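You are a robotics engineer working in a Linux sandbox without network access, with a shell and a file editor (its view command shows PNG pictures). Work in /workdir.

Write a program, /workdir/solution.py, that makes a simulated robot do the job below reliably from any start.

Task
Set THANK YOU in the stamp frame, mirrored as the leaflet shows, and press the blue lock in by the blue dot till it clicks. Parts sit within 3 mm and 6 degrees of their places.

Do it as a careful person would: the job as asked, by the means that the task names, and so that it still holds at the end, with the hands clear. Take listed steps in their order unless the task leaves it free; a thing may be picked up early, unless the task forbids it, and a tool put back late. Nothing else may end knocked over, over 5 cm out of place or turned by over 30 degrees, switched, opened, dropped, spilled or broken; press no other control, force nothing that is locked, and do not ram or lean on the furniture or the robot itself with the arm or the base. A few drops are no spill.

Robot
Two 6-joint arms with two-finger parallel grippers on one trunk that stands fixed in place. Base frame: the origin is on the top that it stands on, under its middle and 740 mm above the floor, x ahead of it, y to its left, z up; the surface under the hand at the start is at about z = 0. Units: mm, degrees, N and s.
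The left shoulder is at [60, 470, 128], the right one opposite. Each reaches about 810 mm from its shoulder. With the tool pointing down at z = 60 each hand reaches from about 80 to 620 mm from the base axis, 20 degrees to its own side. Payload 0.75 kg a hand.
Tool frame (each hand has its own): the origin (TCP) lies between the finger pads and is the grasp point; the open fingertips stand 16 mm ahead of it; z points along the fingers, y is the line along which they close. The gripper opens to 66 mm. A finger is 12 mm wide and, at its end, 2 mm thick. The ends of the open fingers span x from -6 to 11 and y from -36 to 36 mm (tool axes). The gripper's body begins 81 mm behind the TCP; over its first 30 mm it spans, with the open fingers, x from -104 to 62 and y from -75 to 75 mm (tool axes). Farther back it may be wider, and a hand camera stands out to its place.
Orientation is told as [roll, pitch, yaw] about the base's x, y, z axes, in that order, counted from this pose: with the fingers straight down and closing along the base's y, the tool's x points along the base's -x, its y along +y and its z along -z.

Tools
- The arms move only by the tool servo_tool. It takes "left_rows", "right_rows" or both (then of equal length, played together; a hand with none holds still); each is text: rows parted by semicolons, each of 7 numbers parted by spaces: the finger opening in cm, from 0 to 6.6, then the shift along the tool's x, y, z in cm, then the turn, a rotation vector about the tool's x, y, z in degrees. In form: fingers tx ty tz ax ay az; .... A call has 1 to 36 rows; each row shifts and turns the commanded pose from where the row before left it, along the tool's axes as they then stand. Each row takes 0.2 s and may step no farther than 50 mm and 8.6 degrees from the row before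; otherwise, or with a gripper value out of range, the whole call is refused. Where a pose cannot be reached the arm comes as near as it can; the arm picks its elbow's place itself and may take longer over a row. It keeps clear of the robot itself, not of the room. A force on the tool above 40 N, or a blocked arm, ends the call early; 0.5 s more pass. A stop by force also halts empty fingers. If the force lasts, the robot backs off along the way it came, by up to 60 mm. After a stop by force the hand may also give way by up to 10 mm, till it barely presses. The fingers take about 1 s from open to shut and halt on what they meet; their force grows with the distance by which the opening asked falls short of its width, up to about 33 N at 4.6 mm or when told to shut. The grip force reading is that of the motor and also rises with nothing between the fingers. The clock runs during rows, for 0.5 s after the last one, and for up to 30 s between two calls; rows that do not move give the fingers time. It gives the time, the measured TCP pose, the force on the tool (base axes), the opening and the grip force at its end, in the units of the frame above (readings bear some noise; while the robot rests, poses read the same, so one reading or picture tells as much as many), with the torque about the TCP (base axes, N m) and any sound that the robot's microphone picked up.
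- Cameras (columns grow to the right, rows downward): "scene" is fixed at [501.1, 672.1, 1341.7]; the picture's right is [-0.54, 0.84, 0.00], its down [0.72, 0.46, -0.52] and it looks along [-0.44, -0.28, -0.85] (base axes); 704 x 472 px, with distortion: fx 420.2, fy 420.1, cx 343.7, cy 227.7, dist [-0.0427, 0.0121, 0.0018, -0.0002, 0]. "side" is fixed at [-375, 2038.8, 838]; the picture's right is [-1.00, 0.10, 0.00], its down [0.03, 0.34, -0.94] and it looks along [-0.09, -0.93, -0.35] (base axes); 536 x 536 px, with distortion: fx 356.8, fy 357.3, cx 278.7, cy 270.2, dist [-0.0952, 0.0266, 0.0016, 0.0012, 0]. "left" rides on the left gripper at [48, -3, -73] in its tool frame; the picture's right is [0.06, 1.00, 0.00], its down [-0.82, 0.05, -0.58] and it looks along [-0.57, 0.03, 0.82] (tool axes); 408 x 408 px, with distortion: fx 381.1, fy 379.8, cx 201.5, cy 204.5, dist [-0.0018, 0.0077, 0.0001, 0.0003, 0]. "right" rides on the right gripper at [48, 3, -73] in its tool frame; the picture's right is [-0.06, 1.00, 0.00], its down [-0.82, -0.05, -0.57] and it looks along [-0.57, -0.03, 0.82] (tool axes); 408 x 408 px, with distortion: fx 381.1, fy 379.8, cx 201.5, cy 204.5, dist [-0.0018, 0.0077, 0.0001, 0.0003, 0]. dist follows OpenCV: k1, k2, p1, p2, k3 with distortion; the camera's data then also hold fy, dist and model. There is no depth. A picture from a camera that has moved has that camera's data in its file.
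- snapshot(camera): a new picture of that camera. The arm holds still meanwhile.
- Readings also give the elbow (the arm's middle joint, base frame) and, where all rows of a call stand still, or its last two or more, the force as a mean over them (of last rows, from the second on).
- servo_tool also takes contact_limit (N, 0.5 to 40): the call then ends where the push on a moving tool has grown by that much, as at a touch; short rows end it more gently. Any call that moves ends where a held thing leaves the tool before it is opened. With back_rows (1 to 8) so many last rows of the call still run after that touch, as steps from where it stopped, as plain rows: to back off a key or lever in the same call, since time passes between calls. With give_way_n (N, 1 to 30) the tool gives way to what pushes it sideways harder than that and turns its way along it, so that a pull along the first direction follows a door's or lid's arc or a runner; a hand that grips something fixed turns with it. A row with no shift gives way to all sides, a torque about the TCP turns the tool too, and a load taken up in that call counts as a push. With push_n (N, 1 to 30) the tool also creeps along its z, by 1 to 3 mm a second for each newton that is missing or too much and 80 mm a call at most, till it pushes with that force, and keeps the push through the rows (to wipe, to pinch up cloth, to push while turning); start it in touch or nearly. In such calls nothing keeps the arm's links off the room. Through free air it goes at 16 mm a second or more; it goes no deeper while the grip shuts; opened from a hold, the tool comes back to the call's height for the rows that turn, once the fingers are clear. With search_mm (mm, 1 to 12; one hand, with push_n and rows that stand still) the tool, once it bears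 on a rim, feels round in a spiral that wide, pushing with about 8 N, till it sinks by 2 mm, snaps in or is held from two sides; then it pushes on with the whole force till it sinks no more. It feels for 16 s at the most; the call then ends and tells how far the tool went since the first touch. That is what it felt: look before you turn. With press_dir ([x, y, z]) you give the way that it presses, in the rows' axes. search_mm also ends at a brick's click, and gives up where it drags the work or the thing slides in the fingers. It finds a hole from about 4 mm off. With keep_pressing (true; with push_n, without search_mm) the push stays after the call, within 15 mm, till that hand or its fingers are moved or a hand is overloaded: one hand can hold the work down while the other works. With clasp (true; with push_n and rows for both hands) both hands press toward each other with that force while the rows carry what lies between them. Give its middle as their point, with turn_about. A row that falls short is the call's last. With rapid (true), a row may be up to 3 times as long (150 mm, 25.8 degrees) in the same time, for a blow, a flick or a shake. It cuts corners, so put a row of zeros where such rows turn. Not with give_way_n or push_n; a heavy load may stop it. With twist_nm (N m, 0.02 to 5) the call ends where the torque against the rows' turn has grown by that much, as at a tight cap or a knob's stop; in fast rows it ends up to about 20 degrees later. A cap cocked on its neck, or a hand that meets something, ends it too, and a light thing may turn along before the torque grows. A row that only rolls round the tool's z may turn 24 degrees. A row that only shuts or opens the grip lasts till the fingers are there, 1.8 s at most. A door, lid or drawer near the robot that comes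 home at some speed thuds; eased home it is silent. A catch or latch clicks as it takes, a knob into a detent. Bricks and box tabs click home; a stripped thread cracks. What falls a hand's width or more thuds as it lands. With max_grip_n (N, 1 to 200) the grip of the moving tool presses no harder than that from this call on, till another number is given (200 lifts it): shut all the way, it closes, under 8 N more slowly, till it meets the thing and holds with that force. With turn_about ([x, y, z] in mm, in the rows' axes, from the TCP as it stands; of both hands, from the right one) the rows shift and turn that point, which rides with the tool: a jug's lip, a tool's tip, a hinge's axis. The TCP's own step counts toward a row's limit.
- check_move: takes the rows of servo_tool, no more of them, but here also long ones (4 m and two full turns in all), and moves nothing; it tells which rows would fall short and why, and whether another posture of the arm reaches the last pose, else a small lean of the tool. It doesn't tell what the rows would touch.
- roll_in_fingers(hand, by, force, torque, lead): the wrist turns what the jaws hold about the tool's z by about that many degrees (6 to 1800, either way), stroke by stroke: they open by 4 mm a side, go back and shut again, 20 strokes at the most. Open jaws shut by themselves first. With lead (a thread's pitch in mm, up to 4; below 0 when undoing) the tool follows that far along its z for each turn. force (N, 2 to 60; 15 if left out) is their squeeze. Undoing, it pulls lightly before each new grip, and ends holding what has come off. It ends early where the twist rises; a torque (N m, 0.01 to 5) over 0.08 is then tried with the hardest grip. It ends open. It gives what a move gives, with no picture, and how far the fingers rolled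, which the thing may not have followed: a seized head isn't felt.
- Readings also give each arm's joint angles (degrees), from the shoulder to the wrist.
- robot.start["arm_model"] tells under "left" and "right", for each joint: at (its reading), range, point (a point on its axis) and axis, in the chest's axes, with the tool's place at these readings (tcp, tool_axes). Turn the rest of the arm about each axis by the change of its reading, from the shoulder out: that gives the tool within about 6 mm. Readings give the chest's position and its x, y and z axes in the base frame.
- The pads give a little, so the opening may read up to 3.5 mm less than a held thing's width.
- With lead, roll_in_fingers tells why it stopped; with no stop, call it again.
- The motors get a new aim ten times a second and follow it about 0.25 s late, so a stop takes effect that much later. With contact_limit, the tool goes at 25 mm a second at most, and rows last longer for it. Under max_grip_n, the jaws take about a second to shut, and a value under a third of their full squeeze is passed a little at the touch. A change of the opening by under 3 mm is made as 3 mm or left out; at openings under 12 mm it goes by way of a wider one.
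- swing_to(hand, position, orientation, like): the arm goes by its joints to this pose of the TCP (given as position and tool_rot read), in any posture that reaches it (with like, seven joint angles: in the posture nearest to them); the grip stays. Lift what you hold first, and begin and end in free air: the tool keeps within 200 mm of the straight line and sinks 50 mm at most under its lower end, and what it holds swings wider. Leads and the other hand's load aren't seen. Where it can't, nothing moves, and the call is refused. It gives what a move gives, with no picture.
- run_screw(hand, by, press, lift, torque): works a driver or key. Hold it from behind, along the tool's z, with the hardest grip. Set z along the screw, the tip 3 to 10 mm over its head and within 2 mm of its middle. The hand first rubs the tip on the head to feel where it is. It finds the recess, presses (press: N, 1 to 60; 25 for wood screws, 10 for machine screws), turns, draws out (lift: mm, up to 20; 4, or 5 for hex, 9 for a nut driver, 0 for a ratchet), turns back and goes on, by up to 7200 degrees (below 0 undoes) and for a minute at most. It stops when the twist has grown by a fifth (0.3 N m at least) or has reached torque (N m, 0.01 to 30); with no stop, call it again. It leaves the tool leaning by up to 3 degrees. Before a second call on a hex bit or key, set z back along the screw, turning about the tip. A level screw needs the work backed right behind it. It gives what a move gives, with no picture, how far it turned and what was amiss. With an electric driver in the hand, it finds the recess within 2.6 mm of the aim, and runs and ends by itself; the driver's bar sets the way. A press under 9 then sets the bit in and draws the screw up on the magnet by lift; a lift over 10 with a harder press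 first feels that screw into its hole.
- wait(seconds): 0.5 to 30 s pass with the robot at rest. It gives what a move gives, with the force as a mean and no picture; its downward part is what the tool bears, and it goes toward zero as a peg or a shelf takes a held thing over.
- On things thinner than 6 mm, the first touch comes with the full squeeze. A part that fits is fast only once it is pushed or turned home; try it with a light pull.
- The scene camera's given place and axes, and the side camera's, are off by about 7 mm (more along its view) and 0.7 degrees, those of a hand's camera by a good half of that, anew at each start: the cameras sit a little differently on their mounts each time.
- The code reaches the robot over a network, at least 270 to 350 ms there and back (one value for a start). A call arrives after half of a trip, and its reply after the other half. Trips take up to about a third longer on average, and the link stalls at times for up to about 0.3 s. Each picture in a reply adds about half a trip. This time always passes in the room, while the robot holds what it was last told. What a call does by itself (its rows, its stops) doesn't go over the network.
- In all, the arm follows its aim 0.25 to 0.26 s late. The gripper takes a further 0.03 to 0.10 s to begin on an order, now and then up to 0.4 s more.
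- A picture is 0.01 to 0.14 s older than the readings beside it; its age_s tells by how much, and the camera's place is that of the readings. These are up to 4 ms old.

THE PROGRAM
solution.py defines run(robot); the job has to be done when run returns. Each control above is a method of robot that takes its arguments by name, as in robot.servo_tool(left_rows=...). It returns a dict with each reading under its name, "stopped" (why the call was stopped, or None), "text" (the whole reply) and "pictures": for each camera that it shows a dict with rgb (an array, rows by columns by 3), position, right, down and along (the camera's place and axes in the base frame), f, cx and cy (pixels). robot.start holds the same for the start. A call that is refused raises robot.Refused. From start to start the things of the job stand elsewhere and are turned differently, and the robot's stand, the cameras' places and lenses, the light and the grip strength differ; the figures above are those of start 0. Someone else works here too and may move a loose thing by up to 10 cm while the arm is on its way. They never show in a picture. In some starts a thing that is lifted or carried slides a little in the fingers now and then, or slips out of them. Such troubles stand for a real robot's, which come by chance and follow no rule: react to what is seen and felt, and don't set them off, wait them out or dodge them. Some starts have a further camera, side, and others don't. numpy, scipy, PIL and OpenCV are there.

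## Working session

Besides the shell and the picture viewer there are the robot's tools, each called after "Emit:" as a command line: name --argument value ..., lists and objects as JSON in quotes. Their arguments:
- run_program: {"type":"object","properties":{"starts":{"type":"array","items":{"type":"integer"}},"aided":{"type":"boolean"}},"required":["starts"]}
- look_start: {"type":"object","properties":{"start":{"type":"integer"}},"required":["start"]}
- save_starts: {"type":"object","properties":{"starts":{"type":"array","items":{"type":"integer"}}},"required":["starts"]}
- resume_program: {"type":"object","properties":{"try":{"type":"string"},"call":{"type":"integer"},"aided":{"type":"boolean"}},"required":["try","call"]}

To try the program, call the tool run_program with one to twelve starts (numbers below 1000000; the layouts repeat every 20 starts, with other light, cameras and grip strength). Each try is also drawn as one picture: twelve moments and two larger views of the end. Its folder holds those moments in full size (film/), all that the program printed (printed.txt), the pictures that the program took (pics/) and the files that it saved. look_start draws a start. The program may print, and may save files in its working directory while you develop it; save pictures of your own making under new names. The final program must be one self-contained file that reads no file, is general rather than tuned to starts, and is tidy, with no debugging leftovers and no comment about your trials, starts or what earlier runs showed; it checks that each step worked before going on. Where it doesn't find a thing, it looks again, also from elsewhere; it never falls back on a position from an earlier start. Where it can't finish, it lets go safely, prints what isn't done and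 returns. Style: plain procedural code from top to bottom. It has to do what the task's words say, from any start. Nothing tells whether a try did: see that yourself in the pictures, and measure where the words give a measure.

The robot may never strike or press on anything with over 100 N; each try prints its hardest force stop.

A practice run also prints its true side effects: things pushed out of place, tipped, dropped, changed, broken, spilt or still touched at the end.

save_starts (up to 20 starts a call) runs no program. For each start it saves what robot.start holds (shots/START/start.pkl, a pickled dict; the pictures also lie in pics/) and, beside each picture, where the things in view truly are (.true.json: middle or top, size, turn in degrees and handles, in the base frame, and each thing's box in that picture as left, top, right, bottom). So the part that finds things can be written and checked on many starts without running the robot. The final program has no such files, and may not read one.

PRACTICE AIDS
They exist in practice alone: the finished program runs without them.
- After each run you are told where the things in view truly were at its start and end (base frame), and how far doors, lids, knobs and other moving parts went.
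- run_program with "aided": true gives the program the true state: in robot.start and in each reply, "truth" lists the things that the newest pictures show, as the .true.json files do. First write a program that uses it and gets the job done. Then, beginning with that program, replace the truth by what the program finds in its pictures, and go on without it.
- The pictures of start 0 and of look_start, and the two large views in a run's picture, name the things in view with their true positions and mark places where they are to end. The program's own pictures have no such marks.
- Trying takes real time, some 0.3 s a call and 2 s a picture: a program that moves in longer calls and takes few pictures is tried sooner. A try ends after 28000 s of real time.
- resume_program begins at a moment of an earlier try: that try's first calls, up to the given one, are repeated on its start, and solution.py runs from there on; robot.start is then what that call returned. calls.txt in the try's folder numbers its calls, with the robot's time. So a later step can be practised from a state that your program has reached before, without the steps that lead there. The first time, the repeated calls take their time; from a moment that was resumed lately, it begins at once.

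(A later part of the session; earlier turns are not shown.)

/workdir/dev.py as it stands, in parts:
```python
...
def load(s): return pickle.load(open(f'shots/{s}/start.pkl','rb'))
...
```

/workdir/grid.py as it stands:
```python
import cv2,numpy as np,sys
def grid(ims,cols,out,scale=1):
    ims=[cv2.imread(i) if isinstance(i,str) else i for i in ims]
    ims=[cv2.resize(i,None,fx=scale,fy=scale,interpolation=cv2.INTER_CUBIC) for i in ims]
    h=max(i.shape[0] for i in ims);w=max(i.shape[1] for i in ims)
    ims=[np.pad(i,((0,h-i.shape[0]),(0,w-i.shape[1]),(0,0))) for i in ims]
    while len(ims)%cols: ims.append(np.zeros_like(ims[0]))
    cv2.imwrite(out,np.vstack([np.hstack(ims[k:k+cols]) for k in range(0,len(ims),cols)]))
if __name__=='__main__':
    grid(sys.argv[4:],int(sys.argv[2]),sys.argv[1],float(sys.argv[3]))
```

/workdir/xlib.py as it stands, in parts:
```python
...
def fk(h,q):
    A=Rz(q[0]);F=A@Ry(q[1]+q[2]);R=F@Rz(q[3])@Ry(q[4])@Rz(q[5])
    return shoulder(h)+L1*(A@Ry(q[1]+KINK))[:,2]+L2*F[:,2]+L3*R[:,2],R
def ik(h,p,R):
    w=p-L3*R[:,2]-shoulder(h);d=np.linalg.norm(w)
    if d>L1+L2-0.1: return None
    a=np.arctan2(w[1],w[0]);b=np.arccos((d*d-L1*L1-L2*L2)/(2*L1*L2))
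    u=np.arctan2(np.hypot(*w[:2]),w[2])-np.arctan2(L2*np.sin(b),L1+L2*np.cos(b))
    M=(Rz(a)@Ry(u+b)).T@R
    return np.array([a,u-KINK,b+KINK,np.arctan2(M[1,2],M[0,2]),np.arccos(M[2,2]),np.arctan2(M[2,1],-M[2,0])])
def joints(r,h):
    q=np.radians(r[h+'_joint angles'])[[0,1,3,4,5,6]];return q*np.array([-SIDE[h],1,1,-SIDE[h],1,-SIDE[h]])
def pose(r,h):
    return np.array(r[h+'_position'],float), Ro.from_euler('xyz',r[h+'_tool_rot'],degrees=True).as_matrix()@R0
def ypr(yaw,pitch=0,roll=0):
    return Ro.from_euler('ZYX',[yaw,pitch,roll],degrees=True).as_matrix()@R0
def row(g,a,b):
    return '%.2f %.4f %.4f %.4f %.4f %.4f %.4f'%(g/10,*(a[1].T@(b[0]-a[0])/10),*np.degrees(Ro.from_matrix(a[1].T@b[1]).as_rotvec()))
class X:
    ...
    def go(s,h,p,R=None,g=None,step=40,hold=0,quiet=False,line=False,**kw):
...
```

View /workdir/v/a.png

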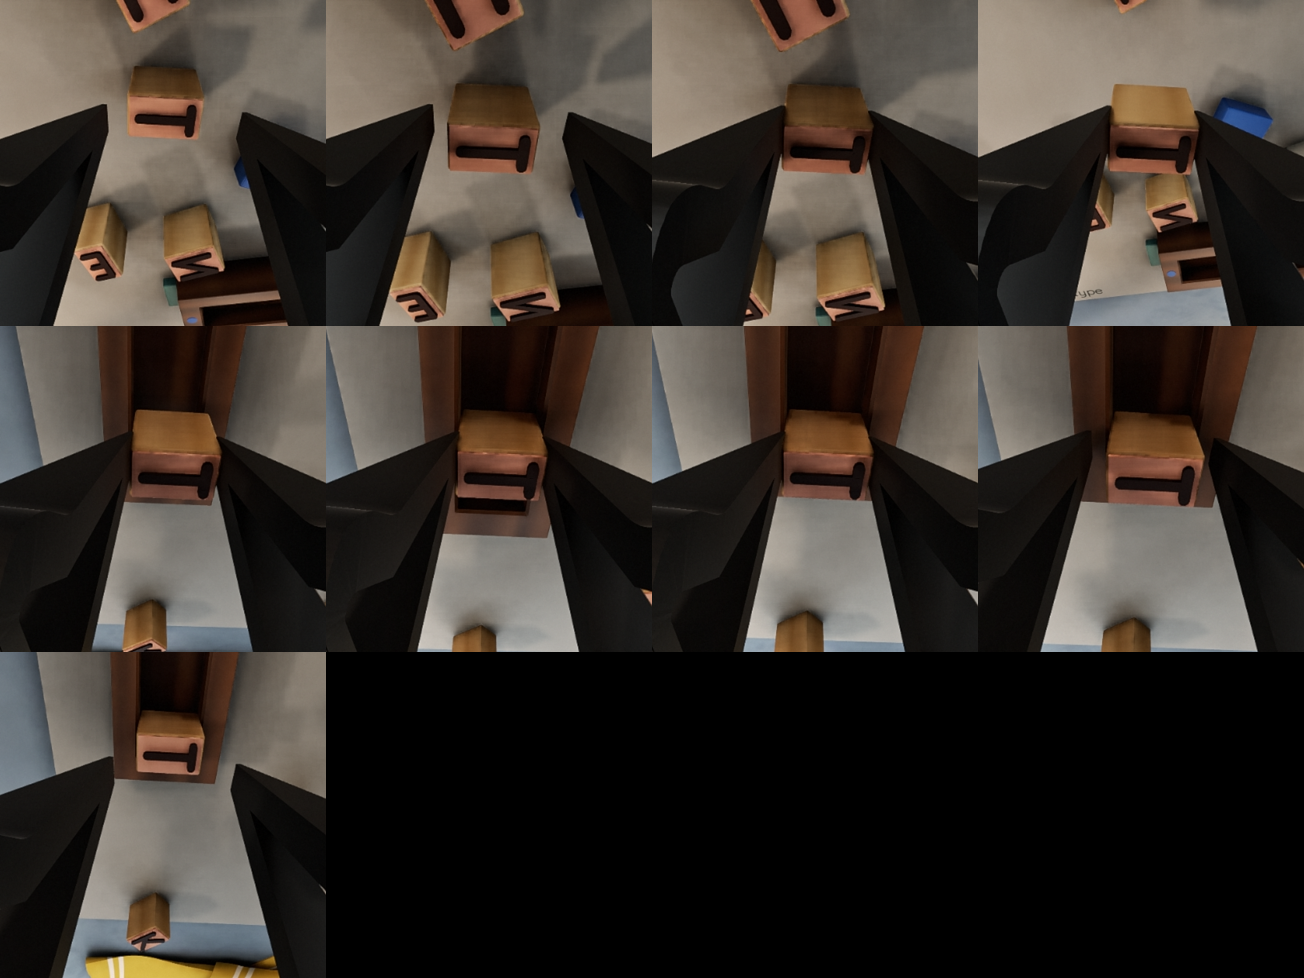

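```bash
cd /workdir
head -12 runs/007*/printed.txt; python - <<'E'
from dev import *
from grid import grid
# fingers in start pictures
ims=[]
for s,h in((0,'left'),(0,'right'),(8,'right')):
    im=load(s)['pictures'][h]['rgb'][90:330]
    ims.append((255*(im[...,::-1]/255)**.45).astype(np.uint8))
grid(ims,1,'v/a.png',2)
E
```

```text
above n25 at [441.3 128.4 110.7] err [ 1.3 -1.6  0.7] [-0.3 -0.1  0. ] F [-14.6, 12.2, -1.5] w 43.9 0.1 dq [  9.   20.7  -2.7  -0.6 -19.6 204.6] eq [ 0.05  0.23 -0.53 -0.2   0.03  0.07]
wait at [442.  128.2 110.5] err [ 2.  -1.8  0.5] [-0.5 -0.1  0. ] F [-14.1, 11.2, -1.0] w 43.9 0.0
 n4 at [439.9 132.1  72.1] err [-0.1  2.1 -2.9] [ 0.3  0.2 -0. ] F [3.0, -0.8, 5.8] w 43.9 0.1 dq [-0.1  1.1  4.9  0.3 -5.7 -0.1] eq [ 0.11  0.09  0.42  0.15 -0.16  0.13]
wait at [439.3 132.1  70.9] err [-0.7  2.1 -4.1] [ 0.5  0.2 -0. ] F [0.5, 0.1, 4.5] w 43.9 0.2
 n2 at [440.5 128.3  73.2] err [ 0.5 -1.7  1.2] [-0.3 -0.1  0.5] F [-12.4, 12.9, 0.1] w 43.9 0.0 dq [-0.1 -0.  -0.2 -0.2 -0.3 -0.1] eq [-0.02  0.04 -0.31 -0.21 -0.02 -0.51]
 n5 at [438.6 131.5  48.4] err [-1.4  1.5 -2.6] [ 0.5  0.2 -0.4] F [1.4, -1.7, 5.5] w 43.9 0.0 dq [ 0.   1.2  2.3  0.2 -3.2  0.5] eq [-0.05  0.08  0.37  0.19  0.03  0.28]
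 n2 at [439.9 127.9  50. ] err [-0.1 -2.1 -1. ] [-0.5  0.1  0.2] F [-5.2, 3.5, -5.5] w 43.9 0.1 dq [ 0.1 -0.1 -0.4 -0.2 -0.  -0.3] eq [-0.01  0.12 -0.01 -0.47 -0.39 -0.07]
grip at [440.3 127.8  50.8] err [0. 0. 0.] [0. 0. 0.] F [-4.6, 3.0, 0.3] w 27.1 25.2
 n4 at [440.7 129.5 110.1] err [ 0.7 -0.5  0.1] [-0.3 -0.2 -0.3] F [0.7, -0.7, -8.1] w 27.1 24.6 dq [-0.  -2.8 -6.7  0.5  9.9  0.2] eq [ 0.04 -0.08  0.11 -0.08 -0.35  0.34]
over n14 at [282.2 -39.1  99. ] err [ 2.2  0.9 -1. ] [ 0.4 -0.6 -0.1] F [-9.8, 26.5, -4.8] w 27.1 25.1 dq [ -24.9   12.8  -20.8    0.1    8.4 -129.2] eq [-0.01  0.22 -0.2   0.69  0.15  0.08]
 n4 at [279.5 -40.2  82.5] err [-0.5 -0.2 -2.5] [ 0.3 -0.1  0.5] F [12.9, -28.7, 2.6] w 27.1 24.2 dq [ 0.  -0.2  3.  -0.7 -3.  -0.1] eq [-0.12  0.34 -0.15  0.2   0.1  -0.61]
 n1 at [279.4 -39.   77.4] err [-0.6  1.  -4.6] [ 0.3  0.2 -0. ] F [9.0, -21.0, -1.4] w 27.1 24.9 dq [ 0.1 -0.3  0.7 -0.2 -0.6  0.6] eq [ 0.02  0.18  0.54 -0.08 -0.3   0.06]
```

View /workdir/v/a.png

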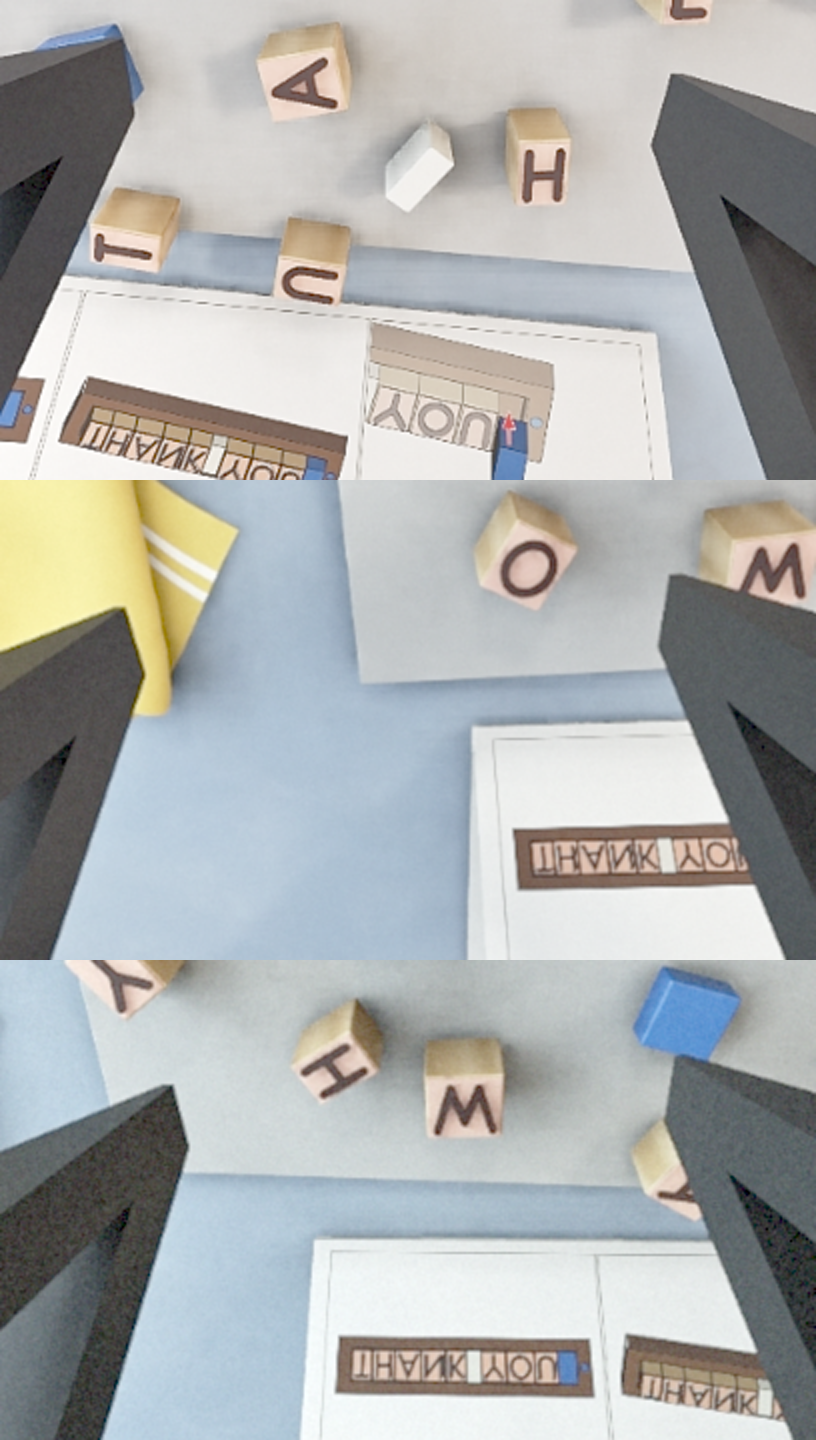

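```bash
cd /workdir; cat > e6.py <<'E'
def run(robot):
    x=X(robot);h='left';rng=np.random.default_rng(0)
    x.go('right',[300,-330,230],ypr(0),quiet=True)
    x.go(h,[290,20,120],ypr(-90),quiet=True)
    q=ik(h,*x.cmd[h]);q0=q.copy();D=[]
    def play(Q):
        P=[x.cmd[h]]+[fk(h,a) for a in Q];x.cmd[h]=P[-1]
        r=robot.servo_tool(left_rows=';'.join(row(66,a,b) for a,b in zip(P,P[1:])));rec(r,Q);return r
    def rec(r,Q=None): D.append(dict(t=r['time_s'],Q=Q,q=ik(h,*pose(r,h)),j=joints(r,h),p=pose(r,h)[0],pc=x.cmd[h][0],qc=ik(h,*x.cmd[h])))
    pat=np.radians([1.5,3,-3,2,2,2])
    for n in(1,4,14):
        for sg in(-1,1):
            play([q+sg*pat*k/n for k in range(1,n+1)]);q=q+sg*pat
            for w in(.5,1,3): rec(robot.wait(seconds=w))
    band=np.radians([.3,1.3,.85,.45,.5,.45])
    for amp,N,rep in((1.6,8,1),(2.2,8,1),(1.3,6,2),(2.2,16,1)):
        for it in range(4):
            qn=q0+np.radians(rng.normal(0,1.5,6))
            Q=[q+(qn-q)*k/3 for k in(1,2,3)]
            for k in range(N): Q+=[qn+band*amp*(1-k/N)*(-1)**k*np.array([1,1,-1,1,1,1])]*rep
            play(Q+[qn]);q=qn
    pickle.dump(D,open('D.pkl','wb'))
E
cat xlib.py e6.py > solution.py
```

```text
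(no output)
```

Emit:
run_program --starts '[2]' --aided true

```text
start 2: the program ran to its end; ended at 124 s after 42 calls; force stops 0; side effects: none; picture: runs/008_start2/film.png
truly, at the start (base frame, mm): letter u block middle [432.0, 185.0, 29.0], turned 25.0 degrees; letter o block middle [409.0, -129.0, 29.0], turned -79.0 degrees; letter y block middle [456.0, -8.0, 29.0], turned -93.0 degrees; spacer block middle [414.0, -19.0, 26.0], turned -118.0 degrees; letter k block middle [317.0, -270.0, 10.0], turned 71.0 degrees; letter n block middle [341.0, 275.0, 29.0], turned 175.0 degrees; letter a block middle [482.0, 144.0, 29.0], turned -25.0 degrees; letter h block middle [386.0, 77.0, 29.0], turned -170.0 degrees; letter t block middle [472.0, 90.0, 29.0], turned 172.0 degrees; type lock middle [430.0, 89.0, 20.0], turned 30.0 degrees; letter l block middle [360.0, -120.0, 29.0], turned -82.0 degrees; letter e block middle [360.0, 180.0, 29.0], turned -82.0 degrees; letter w block middle [435.0, -85.0, 29.0], turned -86.0 degrees; stamp frame middle [280.0, 30.0, 25.0], turned -90.0 degrees; type board middle [355.0, 30.0, 10.0], turned -90.0 degrees; yellow tea towel middle [363.0, -392.0, 8.0], its own corners [[211.0, -347.0, 1.0], [213.0, -478.0, 1.0], [258.0, -437.0, 6.0], [424.0, -284.0, 1.0]], 35% lying open
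truly, at the end (base frame, mm): letter u block middle [432.0, 185.0, 29.0], turned 25.0 degrees; letter o block middle [409.0, -129.0, 29.0], turned -79.0 degrees; letter y block middle [456.0, -8.0, 29.0], turned -93.0 degrees; spacer block middle [414.0, -19.0, 26.0], turned -118.0 degrees; letter k block middle [317.0, -270.0, 10.0], turned 71.0 degrees; letter n block middle [341.0, 275.0, 29.0], turned 175.0 degrees; letter a block middle [482.0, 144.0, 29.0], turned -25.0 degrees; letter h block middle [386.0, 77.0, 29.0], turned -170.0 degrees; letter t block middle [472.0, 90.0, 29.0], turned 172.0 degrees; type lock middle [430.0, 89.0, 20.0], turned 30.0 degrees; stamp frame middle [280.0, 30.0, 25.0], turned -90.0 degrees; type board middle [355.0, 30.0, 10.0], turned -90.0 degrees; letter l block middle [360.0, -120.0, 29.0], turned -82.0 degrees; letter e block middle [360.0, 180.0, 29.0], turned -82.0 degrees; letter w block middle [435.0, -85.0, 29.0], turned -86.0 degrees; yellow tea towel middle [363.0, -392.0, 8.0], its own corners [[211.0, -347.0, 1.0], [213.0, -478.0, 1.0], [258.0, -437.0, 6.0], [424.0, -284.0, 1.0]], 35% lying open
```

```bash
cd /workdir; python - <<'E'
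import pickle,numpy as np
np.set_printoptions(linewidth=200,suppress=True)
D=pickle.load(open('runs/008_start2/D.pkl','rb'))
for d in D: print(d['t'],len(d['Q']) if d['Q'] else ' ',np.degrees(d['q']-d['qc']).round(2),(d['p']-d['pc']).round(1))
E
```

```text
6.2 1 [ 0.03  1.77 -0.8   0.52  0.72  0.04] [  2.2   0.3 -11.4]
7.6   [ 0.    1.65 -0.73  0.43  0.81  0.01] [  1.4   0.6 -10.7]
9.5   [-0.02  1.58 -0.62  0.43  0.78 -0.01] [  1.1   0.8 -10.6]
13.4   [-0.05  1.55 -0.58  0.43  0.76 -0.04] [  0.8   0.8 -10.6]
14.5 1 [-0.32 -0.61  0.35  0.13  0.07 -0.53] [-2.8  0.4  3.5]
15.8   [-0.23 -0.54  0.25  0.13  0.12 -0.44] [-2.   0.5  3.5]
17.7   [-0.21 -0.45  0.11  0.13  0.16 -0.43] [-1.7  0.2  3.4]
21.8   [-0.2  -0.43  0.02  0.18  0.1  -0.52] [-1.2 -0.2  3.7]
23.4 4 [-0.07  1.85 -0.9   0.7   0.65 -0.3 ] [  2.2  -0.4 -11.6]
24.8   [-0.13  1.8  -0.83  0.7   0.63 -0.35] [  1.7  -0.4 -11.5]
26.6   [-0.11  1.78 -0.87  0.7   0.69 -0.23] [  1.8  -0.3 -11.1]
30.5   [-0.13  1.66 -0.76  0.66  0.61 -0.25] [  1.4  -0.3 -10.6]
32.2 4 [-0.24 -0.43  0.16  0.09 -0.01 -0.45] [-1.9 -0.3  2.9]
33.6   [-0.19 -0.38  0.05  0.09  0.06 -0.4 ] [-1.4 -0.3  3.1]
35.4   [-0.18 -0.34 -0.04  0.09  0.11 -0.39] [-1.2 -0.4  3.2]
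39.3   [-0.12 -0.32 -0.09  0.04  0.05 -0.32] [-0.7 -0.6  3.3]
43.0 14 [ 0.02  1.72 -0.51  0.7   0.41  0.  ] [  2.6   0.6 -12.4]
44.5   [-0.03  1.65 -0.4   0.7   0.36 -0.05] [  2.1   0.7 -12.4]
46.3   [-0.06  1.6  -0.33  0.7   0.34 -0.07] [  1.8   0.8 -12.3]
50.2   [-0.08  1.42 -0.14  0.66  0.23  0.01] [  1.3   1.  -11.8]
53.8 14 [-0.16 -0.5   0.25  0.27  0.12 -0.18] [-1.   1.   3.1]
55.2   [-0.18 -0.49  0.24  0.36  0.07 -0.21] [-0.8  0.9  3.1]
57.0   [-0.14 -0.5   0.21  0.31  0.02 -0.17] [-0.5  0.7  3.3]
60.9   [-0.09 -0.42  0.13  0.31  0.02 -0.23] [0.  0.6 3. ]
64.2 12 [-0.04  0.57  0.08  0.31  0.05 -0.05] [ 0.3  0.9 -5.5]
67.5 12 [-0.06  0.85 -0.69  0.19  0.38  0.05] [ 0.7 -1.  -4. ]
70.8 12 [-0.02  1.28 -0.32  0.2   0.26 -0.14] [ 0.6 -0.1 -9.9]
74.1 12 [-0.13  0.82 -0.01  0.23  0.12 -0.12] [-0.6  0.5 -7.2]
77.4 12 [ 0.09  0.9  -0.27  0.07  0.48  0.16] [ 0.6  1.1 -6.6]
80.7 12 [ 0.02  1.02 -0.16  0.33  0.02  0.06] [ 1.4  0.2 -8.1]
84.0 12 [-0.04  1.16 -0.1   0.23  0.31 -0.01] [-0.   1.1 -9.7]
87.4 12 [-0.04  0.78 -0.33  0.33  0.37 -0.23] [ 0.6  0.6 -5. ]
91.5 16 [-0.04  0.45 -0.19  0.13  0.5  -0.16] [-0.5  1.  -2.9]
95.8 16 [-0.06  0.49  0.06  0.26  0.13 -0.17] [-0.   1.  -4.7]
99.8 16 [-0.01  0.83 -0.54  0.21  0.2  -0.03] [ 1.2 -1.  -4.4]
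103.9 16 [-0.04  0.54 -0.26  0.08  0.31 -0.22] [-0.2  0.2 -3.4]
108.8 20 [ 0.02  0.88 -0.19  0.31  0.07 -0.15] [ 1.2  0.3 -6.7]
113.6 20 [-0.02  0.78  0.06  0.46 -0.13 -0.18] [ 1.1  1.  -7.2]
118.5 20 [ 0.04  0.61 -0.18  0.16  0.11 -0.08] [ 0.8  0.3 -4.4]
123.3 20 [-0.09  0.58 -0.16  0.19  0.02 -0.29] [ 0.  -0.3 -4.3]
```

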